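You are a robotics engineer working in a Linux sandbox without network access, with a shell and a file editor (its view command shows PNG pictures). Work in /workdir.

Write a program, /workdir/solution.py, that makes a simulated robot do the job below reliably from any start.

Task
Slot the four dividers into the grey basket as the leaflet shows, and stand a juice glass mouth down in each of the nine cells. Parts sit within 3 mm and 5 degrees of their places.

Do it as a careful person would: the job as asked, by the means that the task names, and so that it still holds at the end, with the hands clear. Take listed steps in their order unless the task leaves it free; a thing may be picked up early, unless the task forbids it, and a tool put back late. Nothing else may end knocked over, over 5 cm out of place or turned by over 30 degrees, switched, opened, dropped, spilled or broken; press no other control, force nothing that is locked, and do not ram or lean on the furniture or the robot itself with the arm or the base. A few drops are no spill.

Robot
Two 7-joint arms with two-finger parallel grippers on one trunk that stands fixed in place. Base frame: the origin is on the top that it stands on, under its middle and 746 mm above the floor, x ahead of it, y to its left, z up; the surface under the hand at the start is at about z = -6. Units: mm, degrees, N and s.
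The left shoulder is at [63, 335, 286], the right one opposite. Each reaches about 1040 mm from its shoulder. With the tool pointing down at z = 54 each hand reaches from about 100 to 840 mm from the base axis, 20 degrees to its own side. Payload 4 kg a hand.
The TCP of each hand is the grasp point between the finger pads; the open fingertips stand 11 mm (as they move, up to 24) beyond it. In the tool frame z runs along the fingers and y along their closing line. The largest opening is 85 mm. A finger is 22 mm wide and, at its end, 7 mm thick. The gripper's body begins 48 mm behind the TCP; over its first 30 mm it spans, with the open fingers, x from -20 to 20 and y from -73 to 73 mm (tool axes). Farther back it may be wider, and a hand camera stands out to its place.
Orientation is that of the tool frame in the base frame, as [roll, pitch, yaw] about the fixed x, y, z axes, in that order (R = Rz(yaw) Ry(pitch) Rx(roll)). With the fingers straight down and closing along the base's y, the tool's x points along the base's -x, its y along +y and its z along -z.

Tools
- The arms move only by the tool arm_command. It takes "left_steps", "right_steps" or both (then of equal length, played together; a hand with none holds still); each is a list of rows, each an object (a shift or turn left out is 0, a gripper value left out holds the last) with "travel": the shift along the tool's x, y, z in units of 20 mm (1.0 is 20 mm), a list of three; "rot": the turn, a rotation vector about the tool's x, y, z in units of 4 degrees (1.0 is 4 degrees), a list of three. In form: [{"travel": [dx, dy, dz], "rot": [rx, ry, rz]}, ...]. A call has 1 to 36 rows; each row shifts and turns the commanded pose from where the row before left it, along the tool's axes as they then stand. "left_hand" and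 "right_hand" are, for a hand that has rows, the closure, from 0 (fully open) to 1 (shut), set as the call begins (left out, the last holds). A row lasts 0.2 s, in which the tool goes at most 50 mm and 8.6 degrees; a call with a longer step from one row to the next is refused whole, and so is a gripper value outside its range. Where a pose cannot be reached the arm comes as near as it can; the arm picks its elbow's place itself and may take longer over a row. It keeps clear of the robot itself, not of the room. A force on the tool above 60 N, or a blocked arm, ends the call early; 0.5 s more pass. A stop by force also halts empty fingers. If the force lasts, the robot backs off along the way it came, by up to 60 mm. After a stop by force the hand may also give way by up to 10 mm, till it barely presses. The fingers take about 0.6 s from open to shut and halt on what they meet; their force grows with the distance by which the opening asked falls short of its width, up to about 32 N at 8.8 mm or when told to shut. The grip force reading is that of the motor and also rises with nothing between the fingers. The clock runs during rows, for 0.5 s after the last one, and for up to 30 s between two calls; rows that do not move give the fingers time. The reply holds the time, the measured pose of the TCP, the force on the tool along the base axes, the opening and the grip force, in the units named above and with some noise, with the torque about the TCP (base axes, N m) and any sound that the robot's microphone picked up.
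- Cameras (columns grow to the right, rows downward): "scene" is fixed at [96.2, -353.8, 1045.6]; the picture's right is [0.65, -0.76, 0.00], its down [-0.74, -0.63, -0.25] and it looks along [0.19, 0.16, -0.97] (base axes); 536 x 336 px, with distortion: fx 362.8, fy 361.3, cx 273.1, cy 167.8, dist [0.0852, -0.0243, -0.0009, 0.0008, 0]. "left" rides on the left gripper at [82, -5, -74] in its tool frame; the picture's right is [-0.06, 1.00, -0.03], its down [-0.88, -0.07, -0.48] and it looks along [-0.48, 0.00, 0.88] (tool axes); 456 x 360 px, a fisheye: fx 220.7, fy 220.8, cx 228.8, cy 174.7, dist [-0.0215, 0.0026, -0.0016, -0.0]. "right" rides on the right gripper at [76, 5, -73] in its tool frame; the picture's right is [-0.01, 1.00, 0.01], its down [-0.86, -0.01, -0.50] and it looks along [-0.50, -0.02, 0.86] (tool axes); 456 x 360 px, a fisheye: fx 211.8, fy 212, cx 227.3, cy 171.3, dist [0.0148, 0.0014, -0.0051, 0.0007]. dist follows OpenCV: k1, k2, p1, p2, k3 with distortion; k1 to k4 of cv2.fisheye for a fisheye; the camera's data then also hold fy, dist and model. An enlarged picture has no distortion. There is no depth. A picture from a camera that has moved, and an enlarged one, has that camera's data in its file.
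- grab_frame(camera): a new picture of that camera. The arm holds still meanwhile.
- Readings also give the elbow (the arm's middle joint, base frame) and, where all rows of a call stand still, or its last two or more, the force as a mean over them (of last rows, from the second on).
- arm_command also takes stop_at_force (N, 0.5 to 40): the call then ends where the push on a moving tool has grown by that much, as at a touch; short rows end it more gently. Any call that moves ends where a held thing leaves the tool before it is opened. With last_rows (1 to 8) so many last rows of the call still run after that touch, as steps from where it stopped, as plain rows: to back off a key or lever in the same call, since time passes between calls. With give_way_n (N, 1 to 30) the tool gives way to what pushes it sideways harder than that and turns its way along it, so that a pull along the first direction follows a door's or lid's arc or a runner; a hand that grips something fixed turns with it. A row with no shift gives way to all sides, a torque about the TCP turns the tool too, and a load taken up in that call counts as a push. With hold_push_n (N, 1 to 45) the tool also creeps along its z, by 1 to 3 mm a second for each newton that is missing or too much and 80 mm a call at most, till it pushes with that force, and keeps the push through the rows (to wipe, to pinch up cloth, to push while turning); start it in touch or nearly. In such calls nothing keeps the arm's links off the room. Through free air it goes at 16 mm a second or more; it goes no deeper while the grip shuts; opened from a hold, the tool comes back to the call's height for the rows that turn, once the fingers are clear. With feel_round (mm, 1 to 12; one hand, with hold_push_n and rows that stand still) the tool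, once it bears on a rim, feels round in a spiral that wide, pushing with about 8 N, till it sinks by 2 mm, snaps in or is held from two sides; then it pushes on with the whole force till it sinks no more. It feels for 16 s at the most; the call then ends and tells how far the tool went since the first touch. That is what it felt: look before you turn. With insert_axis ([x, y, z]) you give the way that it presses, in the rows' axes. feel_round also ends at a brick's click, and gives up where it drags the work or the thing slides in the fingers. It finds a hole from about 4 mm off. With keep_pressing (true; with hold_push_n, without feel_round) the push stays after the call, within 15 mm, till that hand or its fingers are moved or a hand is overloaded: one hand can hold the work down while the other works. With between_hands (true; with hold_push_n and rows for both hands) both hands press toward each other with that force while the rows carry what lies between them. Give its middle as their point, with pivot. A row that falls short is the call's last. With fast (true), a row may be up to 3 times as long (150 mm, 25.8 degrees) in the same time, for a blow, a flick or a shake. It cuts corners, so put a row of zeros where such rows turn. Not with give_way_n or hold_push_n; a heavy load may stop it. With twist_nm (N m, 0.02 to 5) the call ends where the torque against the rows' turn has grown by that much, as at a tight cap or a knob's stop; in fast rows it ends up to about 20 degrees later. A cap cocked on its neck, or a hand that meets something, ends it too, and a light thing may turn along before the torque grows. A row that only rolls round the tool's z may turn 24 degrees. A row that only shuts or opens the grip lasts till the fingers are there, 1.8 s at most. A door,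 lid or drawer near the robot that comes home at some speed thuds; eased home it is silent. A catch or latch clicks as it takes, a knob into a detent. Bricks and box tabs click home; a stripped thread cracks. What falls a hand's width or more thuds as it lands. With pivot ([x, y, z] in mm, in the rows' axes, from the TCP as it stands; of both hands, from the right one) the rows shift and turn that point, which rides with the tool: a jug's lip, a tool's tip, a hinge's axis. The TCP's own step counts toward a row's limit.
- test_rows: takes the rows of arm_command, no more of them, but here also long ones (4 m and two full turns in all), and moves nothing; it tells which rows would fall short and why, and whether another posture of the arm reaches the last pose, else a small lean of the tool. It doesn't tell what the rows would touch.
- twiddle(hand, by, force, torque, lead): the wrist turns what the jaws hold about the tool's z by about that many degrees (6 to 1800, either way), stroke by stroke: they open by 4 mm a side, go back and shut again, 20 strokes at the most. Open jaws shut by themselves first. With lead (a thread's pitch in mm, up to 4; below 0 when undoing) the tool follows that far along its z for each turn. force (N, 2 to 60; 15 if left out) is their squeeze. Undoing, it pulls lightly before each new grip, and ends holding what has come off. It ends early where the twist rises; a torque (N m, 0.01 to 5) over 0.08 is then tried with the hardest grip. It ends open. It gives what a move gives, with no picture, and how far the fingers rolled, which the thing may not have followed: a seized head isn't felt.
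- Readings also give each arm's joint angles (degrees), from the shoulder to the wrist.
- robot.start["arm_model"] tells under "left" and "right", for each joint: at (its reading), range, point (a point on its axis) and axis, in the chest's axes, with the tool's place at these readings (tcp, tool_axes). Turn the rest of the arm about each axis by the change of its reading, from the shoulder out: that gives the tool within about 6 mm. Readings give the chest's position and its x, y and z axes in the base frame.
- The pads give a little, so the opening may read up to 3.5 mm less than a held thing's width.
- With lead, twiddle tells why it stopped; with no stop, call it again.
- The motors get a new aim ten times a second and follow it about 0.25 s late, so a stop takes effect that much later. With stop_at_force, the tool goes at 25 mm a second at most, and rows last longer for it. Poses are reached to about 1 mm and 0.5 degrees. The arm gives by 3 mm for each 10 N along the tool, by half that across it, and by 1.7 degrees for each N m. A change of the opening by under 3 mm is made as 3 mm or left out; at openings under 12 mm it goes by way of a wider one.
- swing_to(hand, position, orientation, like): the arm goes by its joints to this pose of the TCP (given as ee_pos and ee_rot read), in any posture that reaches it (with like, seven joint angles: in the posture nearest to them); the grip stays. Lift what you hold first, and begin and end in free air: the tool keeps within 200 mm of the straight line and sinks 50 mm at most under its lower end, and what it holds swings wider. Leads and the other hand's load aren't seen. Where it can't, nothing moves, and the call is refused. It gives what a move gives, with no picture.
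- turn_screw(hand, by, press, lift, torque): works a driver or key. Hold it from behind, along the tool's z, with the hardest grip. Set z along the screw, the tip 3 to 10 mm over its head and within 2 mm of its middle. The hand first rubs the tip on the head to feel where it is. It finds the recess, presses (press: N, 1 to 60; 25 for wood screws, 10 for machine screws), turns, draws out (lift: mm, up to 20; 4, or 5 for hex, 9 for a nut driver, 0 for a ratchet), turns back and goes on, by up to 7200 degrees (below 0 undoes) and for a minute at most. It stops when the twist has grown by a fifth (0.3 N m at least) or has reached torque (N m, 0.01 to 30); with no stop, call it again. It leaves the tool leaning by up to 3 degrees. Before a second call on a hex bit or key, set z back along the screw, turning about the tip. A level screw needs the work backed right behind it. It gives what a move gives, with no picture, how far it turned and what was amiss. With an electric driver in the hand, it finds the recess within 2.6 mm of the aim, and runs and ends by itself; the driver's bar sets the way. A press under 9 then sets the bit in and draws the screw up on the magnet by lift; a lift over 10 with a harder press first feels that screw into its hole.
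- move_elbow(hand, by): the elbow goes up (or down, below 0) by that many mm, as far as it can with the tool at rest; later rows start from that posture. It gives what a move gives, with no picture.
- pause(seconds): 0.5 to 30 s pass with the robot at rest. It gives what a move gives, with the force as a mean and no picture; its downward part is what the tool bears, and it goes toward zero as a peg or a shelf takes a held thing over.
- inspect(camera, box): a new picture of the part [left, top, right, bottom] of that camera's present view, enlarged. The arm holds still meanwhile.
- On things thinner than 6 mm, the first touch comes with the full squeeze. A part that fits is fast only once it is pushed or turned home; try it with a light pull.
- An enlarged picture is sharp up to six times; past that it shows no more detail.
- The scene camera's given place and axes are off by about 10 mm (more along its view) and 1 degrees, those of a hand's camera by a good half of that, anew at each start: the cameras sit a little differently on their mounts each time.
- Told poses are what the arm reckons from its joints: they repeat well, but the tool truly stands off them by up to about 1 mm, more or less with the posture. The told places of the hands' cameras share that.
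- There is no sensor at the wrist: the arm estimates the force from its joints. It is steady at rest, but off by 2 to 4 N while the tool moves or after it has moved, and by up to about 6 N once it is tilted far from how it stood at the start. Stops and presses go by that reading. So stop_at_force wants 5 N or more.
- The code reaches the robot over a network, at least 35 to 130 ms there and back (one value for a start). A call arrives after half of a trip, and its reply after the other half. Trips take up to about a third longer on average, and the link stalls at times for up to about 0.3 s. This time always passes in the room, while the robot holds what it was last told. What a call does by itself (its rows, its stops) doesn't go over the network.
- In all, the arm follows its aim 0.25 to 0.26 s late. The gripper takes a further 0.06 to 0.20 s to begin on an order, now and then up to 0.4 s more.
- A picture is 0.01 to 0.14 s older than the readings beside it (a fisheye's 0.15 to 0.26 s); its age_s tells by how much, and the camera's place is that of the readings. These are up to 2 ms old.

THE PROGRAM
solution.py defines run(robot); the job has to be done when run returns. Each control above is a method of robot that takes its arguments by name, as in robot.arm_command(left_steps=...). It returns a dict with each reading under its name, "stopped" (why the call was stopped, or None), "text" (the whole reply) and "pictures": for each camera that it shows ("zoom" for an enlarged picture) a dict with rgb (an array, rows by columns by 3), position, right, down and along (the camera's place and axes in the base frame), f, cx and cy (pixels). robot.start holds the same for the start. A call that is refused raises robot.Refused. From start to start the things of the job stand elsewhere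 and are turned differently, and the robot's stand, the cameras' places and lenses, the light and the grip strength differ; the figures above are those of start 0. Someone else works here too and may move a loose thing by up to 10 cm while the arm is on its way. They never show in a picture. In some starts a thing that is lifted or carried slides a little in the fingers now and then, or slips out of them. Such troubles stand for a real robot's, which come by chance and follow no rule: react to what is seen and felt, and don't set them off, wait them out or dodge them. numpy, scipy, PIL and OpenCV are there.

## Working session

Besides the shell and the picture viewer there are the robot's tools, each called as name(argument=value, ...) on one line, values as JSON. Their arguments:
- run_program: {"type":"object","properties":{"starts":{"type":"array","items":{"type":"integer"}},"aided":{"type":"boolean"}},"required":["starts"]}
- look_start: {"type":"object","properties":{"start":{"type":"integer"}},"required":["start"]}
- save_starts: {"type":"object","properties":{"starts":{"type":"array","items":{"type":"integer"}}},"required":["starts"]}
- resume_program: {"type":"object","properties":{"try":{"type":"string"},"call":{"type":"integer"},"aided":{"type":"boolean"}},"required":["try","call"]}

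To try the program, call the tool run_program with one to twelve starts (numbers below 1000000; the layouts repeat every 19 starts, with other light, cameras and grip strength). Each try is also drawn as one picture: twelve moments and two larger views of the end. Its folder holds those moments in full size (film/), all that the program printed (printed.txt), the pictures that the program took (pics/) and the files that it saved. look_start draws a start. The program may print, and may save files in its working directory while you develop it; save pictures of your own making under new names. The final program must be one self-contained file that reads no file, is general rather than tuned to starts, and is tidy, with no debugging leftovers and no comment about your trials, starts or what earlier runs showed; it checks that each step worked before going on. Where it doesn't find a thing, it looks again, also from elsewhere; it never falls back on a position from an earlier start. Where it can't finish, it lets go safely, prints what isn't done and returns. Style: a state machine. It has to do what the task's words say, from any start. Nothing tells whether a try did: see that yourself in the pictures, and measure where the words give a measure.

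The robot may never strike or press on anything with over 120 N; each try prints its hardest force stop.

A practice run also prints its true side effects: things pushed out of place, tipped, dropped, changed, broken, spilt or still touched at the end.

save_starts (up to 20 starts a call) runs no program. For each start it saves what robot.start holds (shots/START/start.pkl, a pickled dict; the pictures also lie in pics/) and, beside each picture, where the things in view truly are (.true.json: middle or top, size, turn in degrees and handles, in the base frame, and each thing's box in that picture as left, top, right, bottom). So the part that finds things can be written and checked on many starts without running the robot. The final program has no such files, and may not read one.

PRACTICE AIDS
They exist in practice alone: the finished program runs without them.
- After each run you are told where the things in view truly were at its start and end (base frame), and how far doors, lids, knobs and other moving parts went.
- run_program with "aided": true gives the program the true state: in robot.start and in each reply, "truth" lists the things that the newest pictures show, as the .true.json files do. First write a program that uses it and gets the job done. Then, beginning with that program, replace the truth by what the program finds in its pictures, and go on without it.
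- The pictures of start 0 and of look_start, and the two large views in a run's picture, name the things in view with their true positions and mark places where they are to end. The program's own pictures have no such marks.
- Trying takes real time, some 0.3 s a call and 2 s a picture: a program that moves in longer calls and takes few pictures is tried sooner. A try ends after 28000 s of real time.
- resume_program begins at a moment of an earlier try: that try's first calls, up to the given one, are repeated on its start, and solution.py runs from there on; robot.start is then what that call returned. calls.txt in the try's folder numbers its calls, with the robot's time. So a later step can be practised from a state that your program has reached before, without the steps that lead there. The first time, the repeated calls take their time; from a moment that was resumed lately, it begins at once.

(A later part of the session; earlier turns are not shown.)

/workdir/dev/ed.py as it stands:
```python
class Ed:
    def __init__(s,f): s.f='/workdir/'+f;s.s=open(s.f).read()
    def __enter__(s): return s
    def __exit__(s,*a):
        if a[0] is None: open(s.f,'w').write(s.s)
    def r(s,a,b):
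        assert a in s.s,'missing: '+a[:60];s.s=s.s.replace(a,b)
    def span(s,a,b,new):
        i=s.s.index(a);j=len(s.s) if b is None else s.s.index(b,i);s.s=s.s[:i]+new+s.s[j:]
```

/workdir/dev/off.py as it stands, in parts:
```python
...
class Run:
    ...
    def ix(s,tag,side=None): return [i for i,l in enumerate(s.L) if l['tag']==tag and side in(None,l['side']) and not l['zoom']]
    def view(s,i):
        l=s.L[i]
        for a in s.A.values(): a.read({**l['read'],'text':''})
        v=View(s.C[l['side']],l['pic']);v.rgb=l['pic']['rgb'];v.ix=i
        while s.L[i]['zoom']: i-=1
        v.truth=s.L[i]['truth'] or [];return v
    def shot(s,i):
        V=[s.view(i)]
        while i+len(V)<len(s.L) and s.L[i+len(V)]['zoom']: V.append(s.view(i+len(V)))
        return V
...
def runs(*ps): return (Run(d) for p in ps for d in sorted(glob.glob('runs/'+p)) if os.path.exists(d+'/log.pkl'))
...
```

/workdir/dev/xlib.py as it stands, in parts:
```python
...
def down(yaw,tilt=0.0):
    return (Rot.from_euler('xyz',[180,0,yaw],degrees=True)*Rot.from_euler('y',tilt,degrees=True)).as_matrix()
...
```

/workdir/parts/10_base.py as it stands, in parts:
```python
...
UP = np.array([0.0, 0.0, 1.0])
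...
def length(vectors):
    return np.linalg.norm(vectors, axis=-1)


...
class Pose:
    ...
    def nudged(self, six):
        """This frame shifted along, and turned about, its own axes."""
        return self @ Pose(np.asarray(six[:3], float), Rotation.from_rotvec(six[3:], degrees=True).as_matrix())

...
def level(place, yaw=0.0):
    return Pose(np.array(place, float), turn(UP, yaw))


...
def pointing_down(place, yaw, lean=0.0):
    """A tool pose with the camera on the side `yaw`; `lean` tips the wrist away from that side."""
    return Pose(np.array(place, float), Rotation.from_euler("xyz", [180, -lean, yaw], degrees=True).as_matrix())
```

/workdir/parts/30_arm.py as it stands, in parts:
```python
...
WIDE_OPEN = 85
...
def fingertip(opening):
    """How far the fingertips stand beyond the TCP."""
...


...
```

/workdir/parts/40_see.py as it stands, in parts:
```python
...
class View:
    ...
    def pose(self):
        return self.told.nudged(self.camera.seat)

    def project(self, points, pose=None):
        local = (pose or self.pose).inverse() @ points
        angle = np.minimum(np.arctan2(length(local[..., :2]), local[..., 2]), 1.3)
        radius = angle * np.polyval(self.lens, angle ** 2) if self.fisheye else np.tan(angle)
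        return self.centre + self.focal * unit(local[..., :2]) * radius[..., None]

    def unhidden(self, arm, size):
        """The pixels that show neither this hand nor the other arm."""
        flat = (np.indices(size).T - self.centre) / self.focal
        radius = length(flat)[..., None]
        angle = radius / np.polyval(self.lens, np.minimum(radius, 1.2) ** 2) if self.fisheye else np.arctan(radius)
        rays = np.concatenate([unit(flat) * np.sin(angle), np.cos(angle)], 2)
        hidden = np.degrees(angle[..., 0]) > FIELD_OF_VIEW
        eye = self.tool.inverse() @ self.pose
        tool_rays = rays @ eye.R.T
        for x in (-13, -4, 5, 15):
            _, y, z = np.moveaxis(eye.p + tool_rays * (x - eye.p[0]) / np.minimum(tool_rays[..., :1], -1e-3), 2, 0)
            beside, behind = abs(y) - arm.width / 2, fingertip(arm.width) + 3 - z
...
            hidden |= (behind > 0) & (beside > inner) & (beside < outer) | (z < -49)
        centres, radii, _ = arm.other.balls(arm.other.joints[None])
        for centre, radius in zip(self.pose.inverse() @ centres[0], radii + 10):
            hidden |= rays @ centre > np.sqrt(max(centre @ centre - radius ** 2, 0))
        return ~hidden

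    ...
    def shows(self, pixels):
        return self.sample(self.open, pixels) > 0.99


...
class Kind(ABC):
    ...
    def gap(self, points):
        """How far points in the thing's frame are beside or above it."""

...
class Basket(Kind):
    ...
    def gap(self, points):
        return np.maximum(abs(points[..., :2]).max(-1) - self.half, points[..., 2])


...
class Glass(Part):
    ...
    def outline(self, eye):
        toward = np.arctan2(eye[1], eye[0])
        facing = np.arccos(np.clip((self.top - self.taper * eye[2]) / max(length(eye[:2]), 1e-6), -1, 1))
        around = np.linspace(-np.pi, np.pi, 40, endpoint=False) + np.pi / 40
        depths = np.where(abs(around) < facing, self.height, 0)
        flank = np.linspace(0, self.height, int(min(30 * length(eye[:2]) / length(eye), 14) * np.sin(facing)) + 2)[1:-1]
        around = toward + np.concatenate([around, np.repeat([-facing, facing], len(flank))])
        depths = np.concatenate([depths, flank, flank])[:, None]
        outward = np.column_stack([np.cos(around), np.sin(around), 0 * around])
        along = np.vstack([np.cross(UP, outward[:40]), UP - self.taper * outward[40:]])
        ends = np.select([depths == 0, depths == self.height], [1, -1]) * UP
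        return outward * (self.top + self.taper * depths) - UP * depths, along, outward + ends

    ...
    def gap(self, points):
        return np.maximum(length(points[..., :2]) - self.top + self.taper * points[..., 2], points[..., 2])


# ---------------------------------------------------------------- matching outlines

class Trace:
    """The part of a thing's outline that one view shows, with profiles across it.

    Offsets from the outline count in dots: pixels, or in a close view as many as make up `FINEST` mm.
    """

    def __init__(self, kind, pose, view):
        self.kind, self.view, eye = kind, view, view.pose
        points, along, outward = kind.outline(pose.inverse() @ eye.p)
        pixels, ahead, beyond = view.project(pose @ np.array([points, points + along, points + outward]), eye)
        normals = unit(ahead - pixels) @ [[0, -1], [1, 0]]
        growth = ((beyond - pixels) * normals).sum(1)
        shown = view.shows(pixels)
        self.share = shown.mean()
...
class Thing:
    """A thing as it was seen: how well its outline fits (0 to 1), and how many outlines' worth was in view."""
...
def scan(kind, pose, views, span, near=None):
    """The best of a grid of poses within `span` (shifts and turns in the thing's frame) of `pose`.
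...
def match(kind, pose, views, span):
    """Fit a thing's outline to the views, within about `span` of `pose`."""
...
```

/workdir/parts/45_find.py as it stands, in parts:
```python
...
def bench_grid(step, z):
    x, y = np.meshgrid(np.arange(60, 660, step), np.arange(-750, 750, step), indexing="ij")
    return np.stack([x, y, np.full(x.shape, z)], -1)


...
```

View /workdir/v.png

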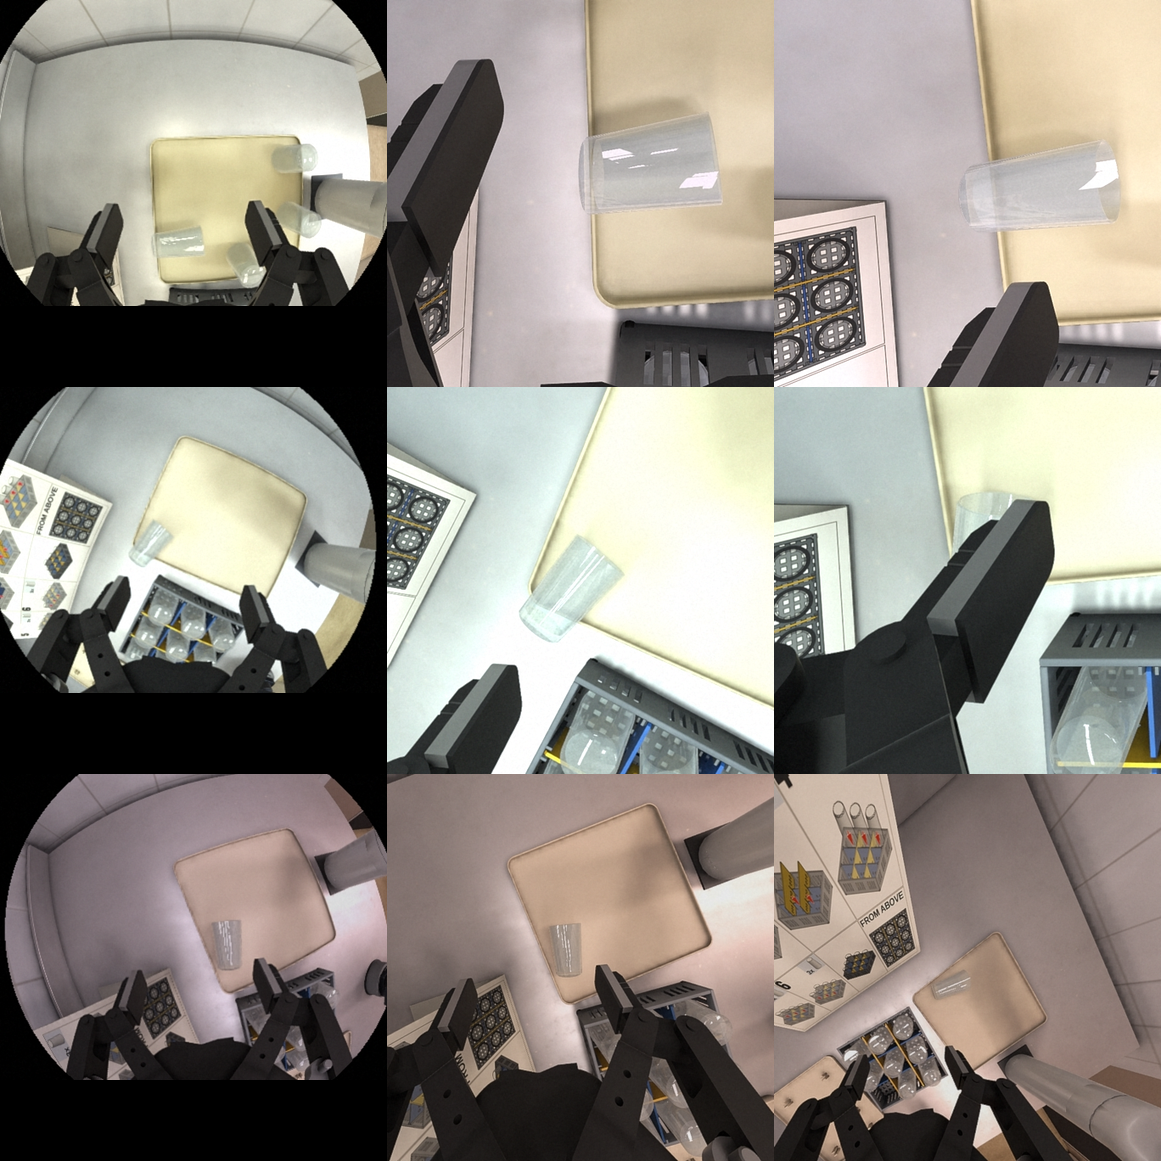

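```bash
cd /workdir && cp -r parts /tmp/parts_019 && cat > /tmp/e.py <<'E'
import sys;sys.path.append('dev')
from ed import Ed
with Ed('parts/40_see.py') as e:
    e.r('''            inner, outer = -2.5 - arm.width / WIDE_OPEN * np.maximum(behind - 45, 0), 12 + 2.5 * np.maximum(behind - 26, 0)
''','''            inner = -2.5 - arm.width / WIDE_OPEN * np.maximum(behind - 45, 0)
            outer = 12 + 2.5 * np.maximum(behind - 26, 0)
''')
    e.span('''        depths = np.where(abs(around) < facing''','''        ends = np.select''','''        near = abs(around) < facing
        base, mouth = around[near != (eye[2] > 0)], around[near == (eye[2] > -self.height)]
        flank = np.linspace(0, self.height, int(min(30 * length(eye[:2]) / length(eye), 14) * np.sin(facing)) + 2)[1:-1]
        around = toward + np.concatenate([base, mouth, np.repeat([-facing, facing], len(flank))])
        depths = np.concatenate([np.zeros(len(base)), np.full(len(mouth), self.height), flank, flank])[:, None]
        outward = np.column_stack([np.cos(around), np.sin(around), 0 * around])
''')
    e.r('''        return outward * (self.top + self.taper * depths)''','''        along = np.where(ends.any(1, keepdims=True), np.cross(UP, outward), UP - self.taper * outward)
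        return outward * (self.top + self.taper * depths)''')
    e.r('''        return np.maximum(length(points[..., :2]) - self.top + self.taper * points[..., 2], points[..., 2])
''','''        return np.maximum(length(points[..., :2]) - self.top + self.taper * points[..., 2], points[..., 2])


class FallenGlass(Glass):
    """A glass that lies on its side, with its frame's x pointing down."""
    turns = (0,)
    loose_span = (5, 7, 7, 6, 5, 0)

    def __init__(self, scale):
        super().__init__(scale)
        across = {lean: pointing_down([0, 0, -22 * scale], 0, lean) for lean in (58, 66, 74, 82)}
        self.holds = [(abs(lean - 66), tool.nudged([0, 0, 11 - fingertip(self.width), 0, 0, 0]))
                      for lean, tool in across.items()]

    @staticmethod
    def lying(base, yaw):
        return level(base, yaw).nudged([0, 0, 0, 0, 90, 0])
''')
with Ed('parts/45_find.py') as e:
    e.s+='''

def find_fallen_glass(shots, kind, z):
    """The likeliest glass that lies with its axis at about height z, if any: sought in whole views, then enlarged."""
    whole, enlarged = [shot[0] for shot in shots], [view for shot in shots for view in shot[1:]]
    grid = bench_grid(24, z).reshape(-1, 3)
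    shown = sum(view.shows(view.project(grid)) for view in whole + enlarged) > len(whole)
    candidates = [scan(kind, kind.lying(place, yaw), whole, [0, 14, 14, 15, 0, 0])
                  for place in grid[shown] for yaw in range(0, 360, 30)]
    candidates.sort(key=lambda thing: -thing.fit * thing.shown ** 0.5)
    fitted = [match(kind, thing.pose, enlarged, kind.loose_span) for thing in candidates[:12]]
    DBG.append((candidates[:12],fitted))
    return sorted((thing for thing in fitted if thing.fit > 0.6 and thing.shown > 1), key=lambda thing: thing.fit)[-1:]
'''
E
python3 /tmp/e.py; cat > dev/fg2.py <<'E'
from off import *
import off;off.DBG=DBG=[]
for r in runs(*sys.argv[2:]):
    I=r.ix('search');k=FallenGlass(r.scale);bench=r.M[-1]['basket'].p[2]-54*r.scale;B=Thing(r.K['basket'],r.M[-1]['basket'])
    T=[t for l in r.L for t in l['truth'] or [] if t['name']=='juice glass' and 60<t['tilt']<120][-1]
    for a,b in list(zip(I[::2],I[1::2]))[2:2+int(sys.argv[1])]:
        S=[r.shot(a),r.shot(b)];t=time.time();find_fallen_glass(S,k,bench+5+24*r.scale);C,F=DBG[-1]
        d=lambda th:length(th.pose@[0,0,-k.height/2]-T['centre'])
        P=[(i,c,f) for i,(c,f) in enumerate(zip(C,F)) if d(f)<5];N=[(i,c,f) for i,(c,f) in enumerate(zip(C,F)) if d(f)>=5]
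        fmt=lambda x:'#%d c%.2f/%.1f f%.2f/%.1f s%.2f d%.0f%s'%(x[0],x[1].fit,x[1].shown,x[2].fit,x[2].shown,scan(k,x[2].pose,S[0][1:]+S[1][1:],[.3,.3,.3,0,0,0]).fit,d(x[2]),'B'*int(B.gap(x[2].pose.p*[1,1,0])<10))
        print(r.name,a,'vis',[int(v[0].shows(v[0].project(np.array([T['centre']])))[0]) for v in S],'%.0fs'%(time.time()-t),'POS',*[fmt(x) for x in sorted(P,key=lambda x:-x[2].fit)[:1]],'NEG',*[fmt(x) for x in sorted(N,key=lambda x:-x[2].fit*(x[2].shown>1))[:2]],flush=True)
E
(timeout 560 python3 dev/fg2.py 9 019_start47 > /tmp/a.txt & timeout 560 python3 dev/fg2.py 9 019_start48 >/tmp/b.txt; wait); cat /tmp/a.txt /tmp/b.txt
```

```text
019_47 136 vis [1, 1] 180s POS #3 c0.43/2.0 f0.75/2.2 s0.62 d1 NEG #11 c0.38/1.4 f0.49/1.2 s0.43 d234 #5 c0.38/2.0 f0.46/2.2 s0.41 d8
019_47 186 vis [1, 1] 204s POS #0 c0.48/2.0 f0.82/3.0 s0.73 d1 NEG #8 c0.36/2.0 f0.56/1.6 s0.38 d199B #10 c0.34/2.0 f0.51/2.0 s0.39 d189B
019_48 114 vis [1, 1] 161s POS #4 c0.41/1.7 f0.76/3.7 s0.74 d3 NEG #10 c0.35/1.9 f0.60/3.3 s0.59 d5 #3 c0.52/1.1 f0.58/2.6 s0.45 d70
019_48 178 vis [1, 0] 180s POS NEG #3 c0.43/1.5 f0.65/1.2 s0.51 d135 #0 c0.53/1.1 f0.58/1.7 s0.58 d7
019_48 188 vis [0, 0] 158s POS NEG #0 c0.47/1.3 f0.58/1.3 s0.61 d589 #4 c0.39/1.4 f0.47/1.3 s0.41 d371
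```

```bash
cd /workdir && ls && wc -l parts/*.py && cat mk.sh && cat parts/10_base.py parts/20_kin.py
```

```text
__pycache__
dev
m_left.png
m_right.png
m_scene.png
mk.sh
mont.py
parts
pics
runs
shots
solution.py
start0
summ.py
v.png
   98 parts/10_base.py
   75 parts/20_kin.py
  321 parts/30_arm.py
  405 parts/40_see.py
  135 parts/45_find.py
  414 parts/50_job.py
 1448 total
#!/bin/sh
cd /workdir; cat parts/[1-5]*.py > solution.py; [ "$1" = final ] || cat dev/dbg2.py >> solution.py; python3 -m py_compile solution.py; wc -l solution.py
"""Slot four dividers into the glass basket and stand a glass mouth down in each of its nine cells.

The hand cameras find each thing by fitting its outline to their pictures. `Job` is the state machine:

    SURVEY > CALIBRATE > CHOOSE > APPROACH > CONFIRM > GRASP > CARRY > ALIGN > INSERT > VERIFY > CHOOSE ...

CHOOSE also leads to SEARCH, to INSPECT and at last to RETIRE. A step that does not work leads to RECOVER.

Lengths are in mm, angles in degrees, places in the robot's base frame.
"""
import functools
import heapq
import itertools
from abc import ABC, abstractmethod
from dataclasses import dataclass, replace
from enum import Enum, auto

import cv2
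import numpy as np
from scipy import ndimage
from scipy.optimize import least_squares
from scipy.spatial.transform import Rotation

UP = np.array([0.0, 0.0, 1.0])


class Trouble(Exception):
    """A step did not work."""


def wrap(angle, period=360.0):
    return (angle + period / 2) % period - period / 2


def heading(yaw):
    return np.array([np.cos(np.radians(yaw)), np.sin(np.radians(yaw)), 0.0])


def length(vectors):
    return np.linalg.norm(vectors, axis=-1)


def unit(vectors):
    return vectors / np.maximum(length(vectors), 1e-9)[..., None]


def turn(axis, angle):
    """Rotation matrices about one unit axis, for one angle or an array of angles."""
    cross = np.cross(np.eye(3), axis)
    angle = np.radians(np.asarray(angle, float))[..., None, None]
    return np.eye(3) + np.sin(angle) * cross + (1 - np.cos(angle)) * (cross @ cross)


@dataclass(frozen=True)
class Pose:
    """A frame: its origin, and its axes as columns."""
    p: np.ndarray
    R: np.ndarray

    def __matmul__(self, other):
        if isinstance(other, Pose):
            return Pose(self @ other.p, self.R @ other.R)
        return np.asarray(other, float) @ self.R.T + self.p

    def inverse(self):
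        return Pose(-self.p @ self.R, self.R.T)

    def shifted(self, by):
        return Pose(self.p + by, self.R)

    def raised(self, by):
        return self.shifted(by * UP)

    def nudged(self, six):
        """This frame shifted along, and turned about, its own axes."""
        return self @ Pose(np.asarray(six[:3], float), Rotation.from_rotvec(six[3:], degrees=True).as_matrix())

    def angle_to(self, other):
        return np.degrees(Rotation.from_matrix(self.R.T @ other.R).magnitude())

    @property
    def yaw(self):
        return np.degrees(np.arctan2(self.R[1, 0], self.R[0, 0]))


def level(place, yaw=0.0):
    return Pose(np.array(place, float), turn(UP, yaw))


def corners(pose, half, depth=0.0):
    """The corners of a square box that hangs from a frame."""
    return pose @ list(itertools.product((-half, half), (-half, half), (-depth, 0)))


def pointing_down(place, yaw, lean=0.0):
    """A tool pose with the camera on the side `yaw`; `lean` tips the wrist away from that side."""
    return Pose(np.array(place, float), Rotation.from_euler("xyz", [180, -lean, yaw], degrees=True).as_matrix())


# ---------------------------------------------------------------- kinematics

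class Kinematics:
    """Forward and inverse kinematics of one arm, for many postures at once."""

    def __init__(self, start, side):
        model = start["arm_model"][side]
        chest = Pose(np.array(start["chest position"]), np.array(start["chest axes"]).T)
        self.zero = np.array(model["at"])
        self.limits = np.array(model["range"])
        self.points = chest @ model["point"]
        self.axes = unit(np.array(model["axis"]) @ chest.R.T)
        self.tool = chest @ Pose(np.array(model["tcp"]), np.array(model["tool_axes"]).T)
        points, axes, tcp, tool_axes = (a[0] for a in self.forward(np.zeros((1, 7))))
        self.senses = np.sign(axes.sum(1))
        self.upright_tool = tool_axes
        self.shoulder = np.array([*points[0, :2], points[1, 2]])
        self.upper, self.fore, self.hand = np.diff([*points[[1, 3, 5], 2], tcp[2]])

    def forward(self, joints):
        """The joints' places and axes, the TCP and the tool's axes."""
        R = np.tile(np.eye(3), (len(joints), 1, 1))
        place = np.tile(self.points[0], (len(joints), 1))
        places, axes = [], []
        for k, link in enumerate(np.diff([*self.points, self.tool.p], axis=0)):
            places.append(place)
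            axes.append(R @ self.axes[k])
            R = R @ turn(self.axes[k], joints[:, k] - self.zero[k])
            place = place + R @ link
        return np.stack(places, 1), np.stack(axes, 1), place, R @ self.tool.R

    def solve(self, joints, p, R, rounds=3):
        """The postures nearest to `joints` that reach the poses (p, R), and which of them do."""
        for left in range(rounds, -1, -1):
            places, axes, tcp, tool_axes = self.forward(joints)
            miss = np.hstack([(p - tcp) / self.hand, np.cross(tool_axes, R, axis=-2).sum(-1) / 2])
            if not left:
                return joints, length(miss) < 0.01
            jacobian = np.concatenate([np.cross(axes, tcp[:, None] - places) / self.hand, axes], 2)
            normal = jacobian.transpose(0, 2, 1) @ jacobian + 1e-3 * np.eye(6)
            joints = joints + np.degrees(jacobian @ np.linalg.solve(normal, miss[..., None]))[..., 0]

    def postures(self, p, R, swivel, flipped):
        """Postures for the poses (p, R), and which of them reach.

        The elbow is swung by `swivel` from its highest place; `flipped` turns the shoulder the other way round.
        """
        reach = p - self.hand * R[:, :, 2] - self.shoulder
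        span, along = length(reach)[:, None], unit(reach)
        ahead = np.minimum((self.upper ** 2 - self.fore ** 2 + span ** 2) / (2 * span), self.upper - 1)
        high = unit(UP - along * along[:, 2:])
        swivel = np.radians(swivel)[:, None]
        out = high * np.cos(swivel) + np.cross(along, high) * np.sin(swivel)
        elbow = ahead * along + np.sqrt(self.upper ** 2 - ahead ** 2) * out
        upper, fore = unit(elbow), unit(reach - elbow)
        hinge = unit(np.cross(upper, fore))
        bend = np.degrees(np.arccos(np.clip((upper * fore).sum(1), -1, 1)))
        upper_axes = np.stack([np.cross(hinge, upper), hinge, upper], 2)
        wrist_axes = np.stack([np.cross(hinge, fore), hinge, fore], 1) @ R @ self.upright_tool.T
        joints = np.column_stack([*self.zyz(upper_axes), bend, *self.zyz(wrist_axes)]) * self.senses
        joints[flipped, :3] = joints[flipped, :3] * [1, -1, 1] + [180, 0, 180]
        joints, reached = self.solve(joints, p, R)
        return wrap(joints), reached

    @staticmethod
    def zyz(R):
        """The angles about z, y and z again that make up each rotation."""
        return np.degrees([np.arctan2(R[:, 1, 2], R[:, 0, 2]), np.arccos(np.clip(R[:, 2, 2], -1, 1)),
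                           np.arctan2(R[:, 2, 1], -R[:, 2, 0])])

    def slack(self, joints):
        """How far each joint is from the nearer end of its range."""
        return np.minimum(joints - self.limits[:, 0], self.limits[:, 1] - joints)
```

```bash
cd /workdir && cat parts/30_arm.py
```

```text
# ---------------------------------------------------------------- moving the arms

SIDE_ROOM = 545          # the arms keep within this of the middle of the work, sideways
LOW_ROOM = (335, 595)    # beyond this x they keep below this z, for the shelves
CLUTTER_TOP = 100        # nothing on the bench but the leaflet is higher
ARM_GAP = 30             # between the two arms
POST_RADIUS = 55         # of the mast and the shoulders' columns
SWIVELS = np.arange(-105, 106, 15)
HAND_BALLS = np.array([  # x, y, z, radius in the tool frame
    [0, 0, -255, 48], [0, 0, -205, 48], [0, 0, -155, 48], [0, 0, -105, 44], [50, 0, -160, 40],
    [0, 45, -60, 27], [0, -45, -60, 27], [80, 0, -80, 30], [0, 0, 5, 20]], float)
CAMERA_PLACE = np.array([80.0, 0.0, -74.0])
FINGER_WIDTH = 22
WIDE_OPEN = 85
NO_LOAD = np.zeros((0, 4))


def fingertip(opening):
    """How far the fingertips stand beyond the TCP."""
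    return 24 - 13 * (max(opening, 0) / WIDE_OPEN) ** 2.3


def finger_points(opening):
    """Points on the outside of the fingers and their knuckles, in the tool frame."""
    return np.array([[x, side * (opening / 2 + out), fingertip(opening) - back] for side in (-1, 1)
                     for x in (-FINGER_WIDTH / 2, 0, FINGER_WIDTH / 2)
                     for out, back in ((0, 0), (7, 0), (9, 15), (11, 30), (25, 42), (40, 60))])


class Room:
    """The space that the arms allow themselves at a bench between walls and under shelves."""

    def __init__(self):
        self.middle = None

    def clearance(self, centres, radii):
        """Per set of balls, the least gap to the walls, the shelves and the leaflet that leans behind the basket."""
        x, y, z = np.moveaxis(centres, -1, 0)
        left, right, foot = 415, -415, 480
        if self.middle is not None:
            left, right = max(left, self.middle[1] + SIDE_ROOM), min(right, self.middle[1] - SIDE_ROOM)
            foot = max(foot, self.middle[0] + 140)
        before, below = LOW_ROOM[0] - 0.12 * abs(y) - x, LOW_ROOM[1] - z
        shelf = np.where((before > 0) & (below > 0), np.hypot(before, below), np.maximum(before, below))
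        stand = np.maximum(0.81 * (foot - x) + 0.59 * z, z - 275)
        if self.middle is not None:
            stand = np.maximum(stand, abs(y - self.middle[1]) - 300)
        stand = np.where(z < CLUTTER_TOP, np.inf, stand)
        return (np.minimum.reduce([left - y, y - right, shelf, stand, 770 - x, x + 260]) - radii).min(-1)


class Arm:
    """One arm: its readings, the pose that it was told to take, and safe ways of moving it."""

    def __init__(self, robot, side, room):
        self.robot, self.side, self.room = robot, side, room
        self.outward = 1 if side == "left" else -1
        self.kinematics = Kinematics(robot.start, side)
        self.other = None
        self.parked = False
        self.load = NO_LOAD                  # balls that cover what the hand holds
        self.refused = []                    # postures to which the robot found no way
        self.sore_spots = np.zeros((0, 3))   # places where the arm met the room
        self.read(robot.start)
        self.aim = self.pose

    def read(self, reply):
        def own(name):
            return np.array(reply[f"{self.side}_{name}"], float)

        self.pose = Pose(own("ee_pos"), Rotation.from_euler("xyz", own("ee_rot"), degrees=True).as_matrix())
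        self.joints, self.width = own("joint angles"), float(own("grip_width"))

    # Judging postures.

    def balls(self, joints, load=NO_LOAD):
        """Balls that cover the arm in each posture: centres, radii, and the TCP."""
        places, _, tcp, tool_axes = self.kinematics.forward(joints)
        shoulder, elbow, wrist = places[:, 1], places[:, 3], places[:, 5]
        links = [shoulder + (elbow - shoulder) * t for t in (0.4, 0.6, 0.8, 1.0)]
        links += [elbow + (wrist - elbow) * t for t in (0.25, 0.5, 0.75, 1.0)]
        hand = np.vstack([HAND_BALLS, load])
        centres = np.concatenate([np.stack(links, 1), tcp[:, None] + hand[:, :3] @ tool_axes.transpose(0, 2, 1)], 1)
        return centres, np.array([52, 52, 56, 72, 52, 46, 46, 56, *hand[:, 3]]), tcp

    def clearances(self, joints, load=NO_LOAD):
        """Per posture: the gaps to the room and to the robot's stand, the lowest point, and the TCP."""
        centres, radii, tcp = self.balls(joints, load)
        room = self.room.clearance(centres, radii)
        for spot in self.sore_spots:
            room = np.minimum(room, (length(centres - spot) - radii).min(1))
        gaps = [length(centres[..., :2]) - POST_RADIUS]
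        for arm in (self, self.other):
            offset = centres - arm.kinematics.shoulder
            gaps.append(np.hypot(length(offset[..., :2]), np.maximum(offset[..., 2], 0)) - POST_RADIUS)
        return room, (np.minimum.reduce(gaps) - radii).min(1), (centres[..., 2] - radii).min(1), tcp

    def elbow_room(self, joints, other_joints, load=NO_LOAD):
        """Per posture: the gap to the other arm in any of its postures."""
        centres, radii, _ = self.balls(joints, load)
        others, other_radii, _ = self.other.balls(np.atleast_2d(other_joints), self.other.load)
        return np.min([(length(centres[:, :, None] - other) - other_radii).min(2) - radii for other in others], (0, 2))

    def strain(self, joints):
        """How awkward each posture is; infinite where it is not allowed."""
        room, itself, _, _ = self.clearances(joints)
        slack = self.kinematics.slack(joints)
        cost = (np.maximum(40 - room, 0) + np.maximum(25 - itself, 0) + 1.5 * np.maximum(18 - slack, 0).sum(1)
                + np.maximum(25 - abs(joints[:, 5]), 0) + np.maximum(45 - joints[:, 3], 0))
        return np.where((room > 0) & (itself > 0) & (slack.min(1) > 3), cost, np.inf)

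    def options(self, poses, height=None):
        """Postures from which each pose is reached by sinking straight down from `height`.

        Gives the strains [pose, choice] and the postures [pose, choice, joint] at that height.
        """
        swivels, flips = (a.ravel() for a in np.broadcast_arrays(SWIVELS, [[[False], [True]]] * len(poses)))
        p = np.repeat([pose.p for pose in poses], 2 * len(SWIVELS), 0)
        R = np.repeat([pose.R for pose in poses], 2 * len(SWIVELS), 0)
        rise = 0 * p if height is None else (height - p[:, 2:]) * UP
        top, reached = self.kinematics.postures(p + rise, R, swivels, flips)
        costs = np.where(reached, self.strain(top), np.inf)
        kept = np.isfinite(costs)
        lower = top[kept]
        for share in () if height is None else (0.5, 0.0):
            lower, reached = self.kinematics.solve(lower, (p + share * rise)[kept], R[kept])
            costs[kept] = np.maximum(costs[kept], np.where(reached, self.strain(lower), np.inf))
        return (costs + 0.05 * abs(swivels)).reshape(len(poses), -1), top.reshape(len(poses), -1, 7)

    @staticmethod
    def effort(a, b):
        """The cost of going between two postures, on the scale of `strain`."""
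        return 0.1 * abs(a - b).max(-1) + 0.02 * abs(a - b).sum(-1)

    # Long moves, by the joints.

    def free_ways(self, starts, ends):
        """Which straight ways in joint space are no tighter than their ends, or else free."""
        starts, ends = np.broadcast_arrays(np.atleast_2d(starts), np.atleast_2d(ends))
        if len(starts) > 100:
            return np.hstack([self.free_ways(starts[k:k + 100], ends[k:k + 100]) for k in range(0, len(starts), 100)])
        share = np.linspace(0, 1, 21)[None, :, None]
        joints = starts[:, None] * (1 - share) + ends[:, None] * share
        joints = joints.reshape(-1, 7)
        measures = self.elbow_room(joints, self.other.joints, self.load), *self.clearances(joints, self.load)
        *gaps, tcp = (a.reshape(len(starts), 21, *a.shape[1:]) for a in measures)
        free = np.ones(len(starts), bool)
        for gap, wanted in zip(gaps, (ARM_GAP, 10, 20, CLUTTER_TOP + 10)):
            free &= gap.min(1) >= np.minimum(wanted, gap[:, [0, -1]].min(1) - 2)
        for posture in self.refused:
            free &= abs(joints - posture)[:, :6].max(1).reshape(-1, 21)[:, 1:].min(1) > 8
        chord = unit(tcp[:, -1:] - tcp[:, :1])
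        bow = length(np.cross(tcp - tcp[:, :1], chord)).max(1)
        return free & (bow < 170) & (tcp[..., 2].min(1) > tcp[:, [0, -1], 2].min(1) - 40)

    def stopovers(self):
        """Easy postures all over the bench, high enough to carry things."""
        poses = [pointing_down([x, self.outward * y, z], yaw, lean)
                 for x, z in ((200, 290), (280, 215), (420, 205)) for y in (-240, -100, 40, 180, 320, 420, 520)
                 for yaw in range(0, 360, 45) for lean in (0, 25)]
        costs, postures = self.options(poses)
        return postures[costs < 35]

    def route(self, goal):
        """The postures to pass on the way to `goal`, or None: a best-first search over the stopovers."""
        if self.free_ways(self.joints, goal)[0]:
            return []
        stops = self.stopovers()
        home, ahead = self.free_ways(stops, goal), self.effort(stops, goal)
        unseen = np.arange(len(stops))
        frontier = [(0.0, 0.0, [])]
        for _ in range(200 if home.any() else 0):
            if not frontier or not len(unseen):
                break
            _, spent, path = heapq.heappop(frontier)
            here = stops[path[-1]] if path else self.joints
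            steps = self.effort(stops, here) + 2
            near = unseen[np.argsort(steps[unseen] + 0.5 * ahead[unseen])[:80 if path else 500]]
            near = near[self.free_ways(here, stops[near])]
            if home[near].any():
                return self.shortened([*stops[path], stops[min(near[home[near]], key=(steps + ahead).item)]], goal)
            unseen = np.setdiff1d(unseen, near)
            for k in near:
                heapq.heappush(frontier, (0.3 * (spent + steps[k]) + ahead[k], spent + steps[k], [*path, k]))
        return None

    def shortened(self, stops, goal):
        """The stops without those that can be passed by."""
        kept, left = [self.joints], [*stops, goal]
        while left:
            farthest = max(np.flatnonzero(self.free_ways(kept[-1], np.array(left))), default=0)
            kept, left = [*kept, left[farthest]], left[farthest + 1:]
        return kept[1:-1]

    def swing(self, joints, pose=None, halvings=2):
        """Go straight to a posture, in shorter parts if need be; False if the robot refuses."""
        if pose is None:
            _, _, tcp, tool_axes = self.kinematics.forward(joints[None])
            pose = Pose(tcp[0], tool_axes[0])
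        before = self.joints
        try:
            reply = self.robot.swing_to(hand=self.side, position=pose.p.tolist(), like=joints.tolist(),
                                        orientation=Rotation.from_matrix(pose.R).as_euler("xyz", degrees=True).tolist())
        except self.robot.Refused:
            if halvings:
                return self.swing((before + joints) / 2, None, halvings - 1) and self.swing(joints, pose, halvings - 1)
            self.refused.append(joints)
            return False
        self.read(reply)
        self.aim = pose
        if reply["stopped"]:
            self.aim = self.pose
            self.note_bump(reply["stopped"], joints - before)
            raise Trouble(reply["stopped"])
        return True

    def follow_route(self, joints, pose=None):
        """Go to a posture, by another route if the robot refuses one; False if none is left."""
        self.refused = []
        for _ in range(4):
            stops = self.route(joints)
            if stops is None:
                break
            if all(self.swing(stop) for stop in stops) and self.swing(joints, pose):
                return True
        return False

    def note_bump(self, why, way):
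        """Remember where a link met the room, so that later postures keep off that spot."""
        if "something outside" in why:
            centres, radii, _ = self.balls(np.array([self.joints, self.joints + way / max(abs(way).max(), 1)]))
            balls = [3] if "upper arm" in why else [5, 7]
            spots = centres[0, balls] + unit(centres[1, balls] - centres[0, balls]) * radii[balls, None]
            self.sore_spots = np.vstack([self.sore_spots, spots])

    def travel(self, joints, pose):
        """Go to a pose in a given posture; False if there is no way."""
        lowered, _ = self.kinematics.solve(joints[None], pose.p[None] - 140 * UP, pose.R[None])
        self.other.park(joints, *lowered)
        if self.elbow_room(np.array([joints, *lowered]), self.other.joints).min() < ARM_GAP:
            return False
        self.parked = False
        return self.follow_route(joints, pose)

    def reach(self, poses, height=None, extra=0.0):
        """Go to the easiest of the poses, or to `height` over it, and give its index."""
        costs, postures = self.options(poses, height)
        costs = costs + np.reshape(extra, (-1, 1)) + self.effort(postures, self.joints)
        for _ in range(8):
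            which = np.unravel_index(costs.argmin(), costs.shape)
            if np.isinf(costs[which]):
                break
            pose = poses[which[0]]
            if self.travel(postures[which], pose if height is None else pose.raised(height - pose.p[2])):
                return which[0]
            costs[abs(postures - postures[which]).max(-1) < 25] = np.inf
        raise Trouble(f"the {self.side} arm finds no safe way to {np.round(poses[0].p)}")

    # Short moves, along straight lines.

    def rows(self, poses, step):
        """Rows that lead through the poses. Shifts count in tenths of a mm, and what is left over is carried on."""
        rows, here, place = [], self.aim, self.aim.p
        for pose in poses:
            spin = Rotation.from_matrix(here.R.T @ pose.R).as_rotvec(degrees=True)
            count = int(max(1, np.ceil(length(pose.p - here.p) / step), np.ceil(length(spin) / 6)))
            for k in range(count):
                axes = here.R @ Rotation.from_rotvec(spin * k / count, degrees=True).as_matrix()
                shift = np.round((here.p + (pose.p - here.p) * (k + 1) / count - place) @ axes, 1)
                rows.append({"travel": (shift / 20).tolist(), "rot": (spin / count / 4).tolist()})
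                place = place + axes @ shift
            here = pose
        return rows

    def can_glide(self, *poses):
        return "fall short" not in self.robot.test_rows(**{f"{self.side}_steps": self.rows(poses, 40)})["text"]

    def glide(self, *poses, step=25, rest=0, touch=None, opening=None):
        """Move through the poses. With `touch` (N) the move may end at a contact, and then gives True."""
        rows = self.rows(poses, step) + [{}] * rest
        settings = {} if touch is None else {"stop_at_force": touch}
        if opening is not None:
            settings[f"{self.side}_hand"] = float(np.clip(1 - opening / WIDE_OPEN, 0, 1))
        origin, before = self.aim, self.joints
        for first in range(0, len(rows), 36):
            reply = self.robot.arm_command(**{f"{self.side}_steps": rows[first:first + 36]}, **settings)
            self.read(reply)
            if reply["stopped"] and "as much as was asked" in reply["stopped"]:
                way = unit(poses[-1].p - origin.p)
                self.aim = Pose(origin.p + way * ((self.pose.p - origin.p) @ way), poses[-1].R)
                return True
            if reply["stopped"] or "out of reach" in reply["text"]:
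                self.aim = self.pose
                self.note_bump(reply["stopped"] or "", self.joints - before)
                raise Trouble(reply["stopped"] or "a pose is out of reach")
        self.aim = poses[-1]
        return False

    def grip(self, opening):
        self.glide(self.aim, rest=1, opening=opening)

    def rise(self, lowest=CLUTTER_TOP + 25, step=25):
        """Lift the hand straight up till it and its load clear the things on the bench."""
        missing = lowest - self.clearances(self.joints[None], self.load)[2][0]
        if missing > 3:
            self.glide(self.aim.raised(missing), step=step)

    def park(self, *other_goals):
        """Get out of the way of the other arm as it stands and in its goal postures, on the arm's own side."""
        busy = [self.other.joints, *other_goals]
        if self.parked and self.elbow_room(self.joints[None], busy)[0] > 2 * ARM_GAP:
            return
        self.rise()
        postures = self.stopovers()
        places, _, tcp, _ = self.kinematics.forward(postures)
        aside = self.outward * np.array([tcp[:, 1], places[:, 5, 1]])
        wanted = 330 + max(0, 0 if self.room.middle is None else self.outward * self.room.middle[1])
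        costs = self.strain(postures) + self.effort(postures, self.joints) + 0.15 * tcp[:, 0]
        costs += 0.4 * np.maximum(wanted - aside, 0).sum(0) + 2 * np.maximum(100 - self.elbow_room(postures, busy), 0)
        self.parked = any(self.follow_route(goal) for goal in postures[np.argsort(costs)[:24:3]])
```

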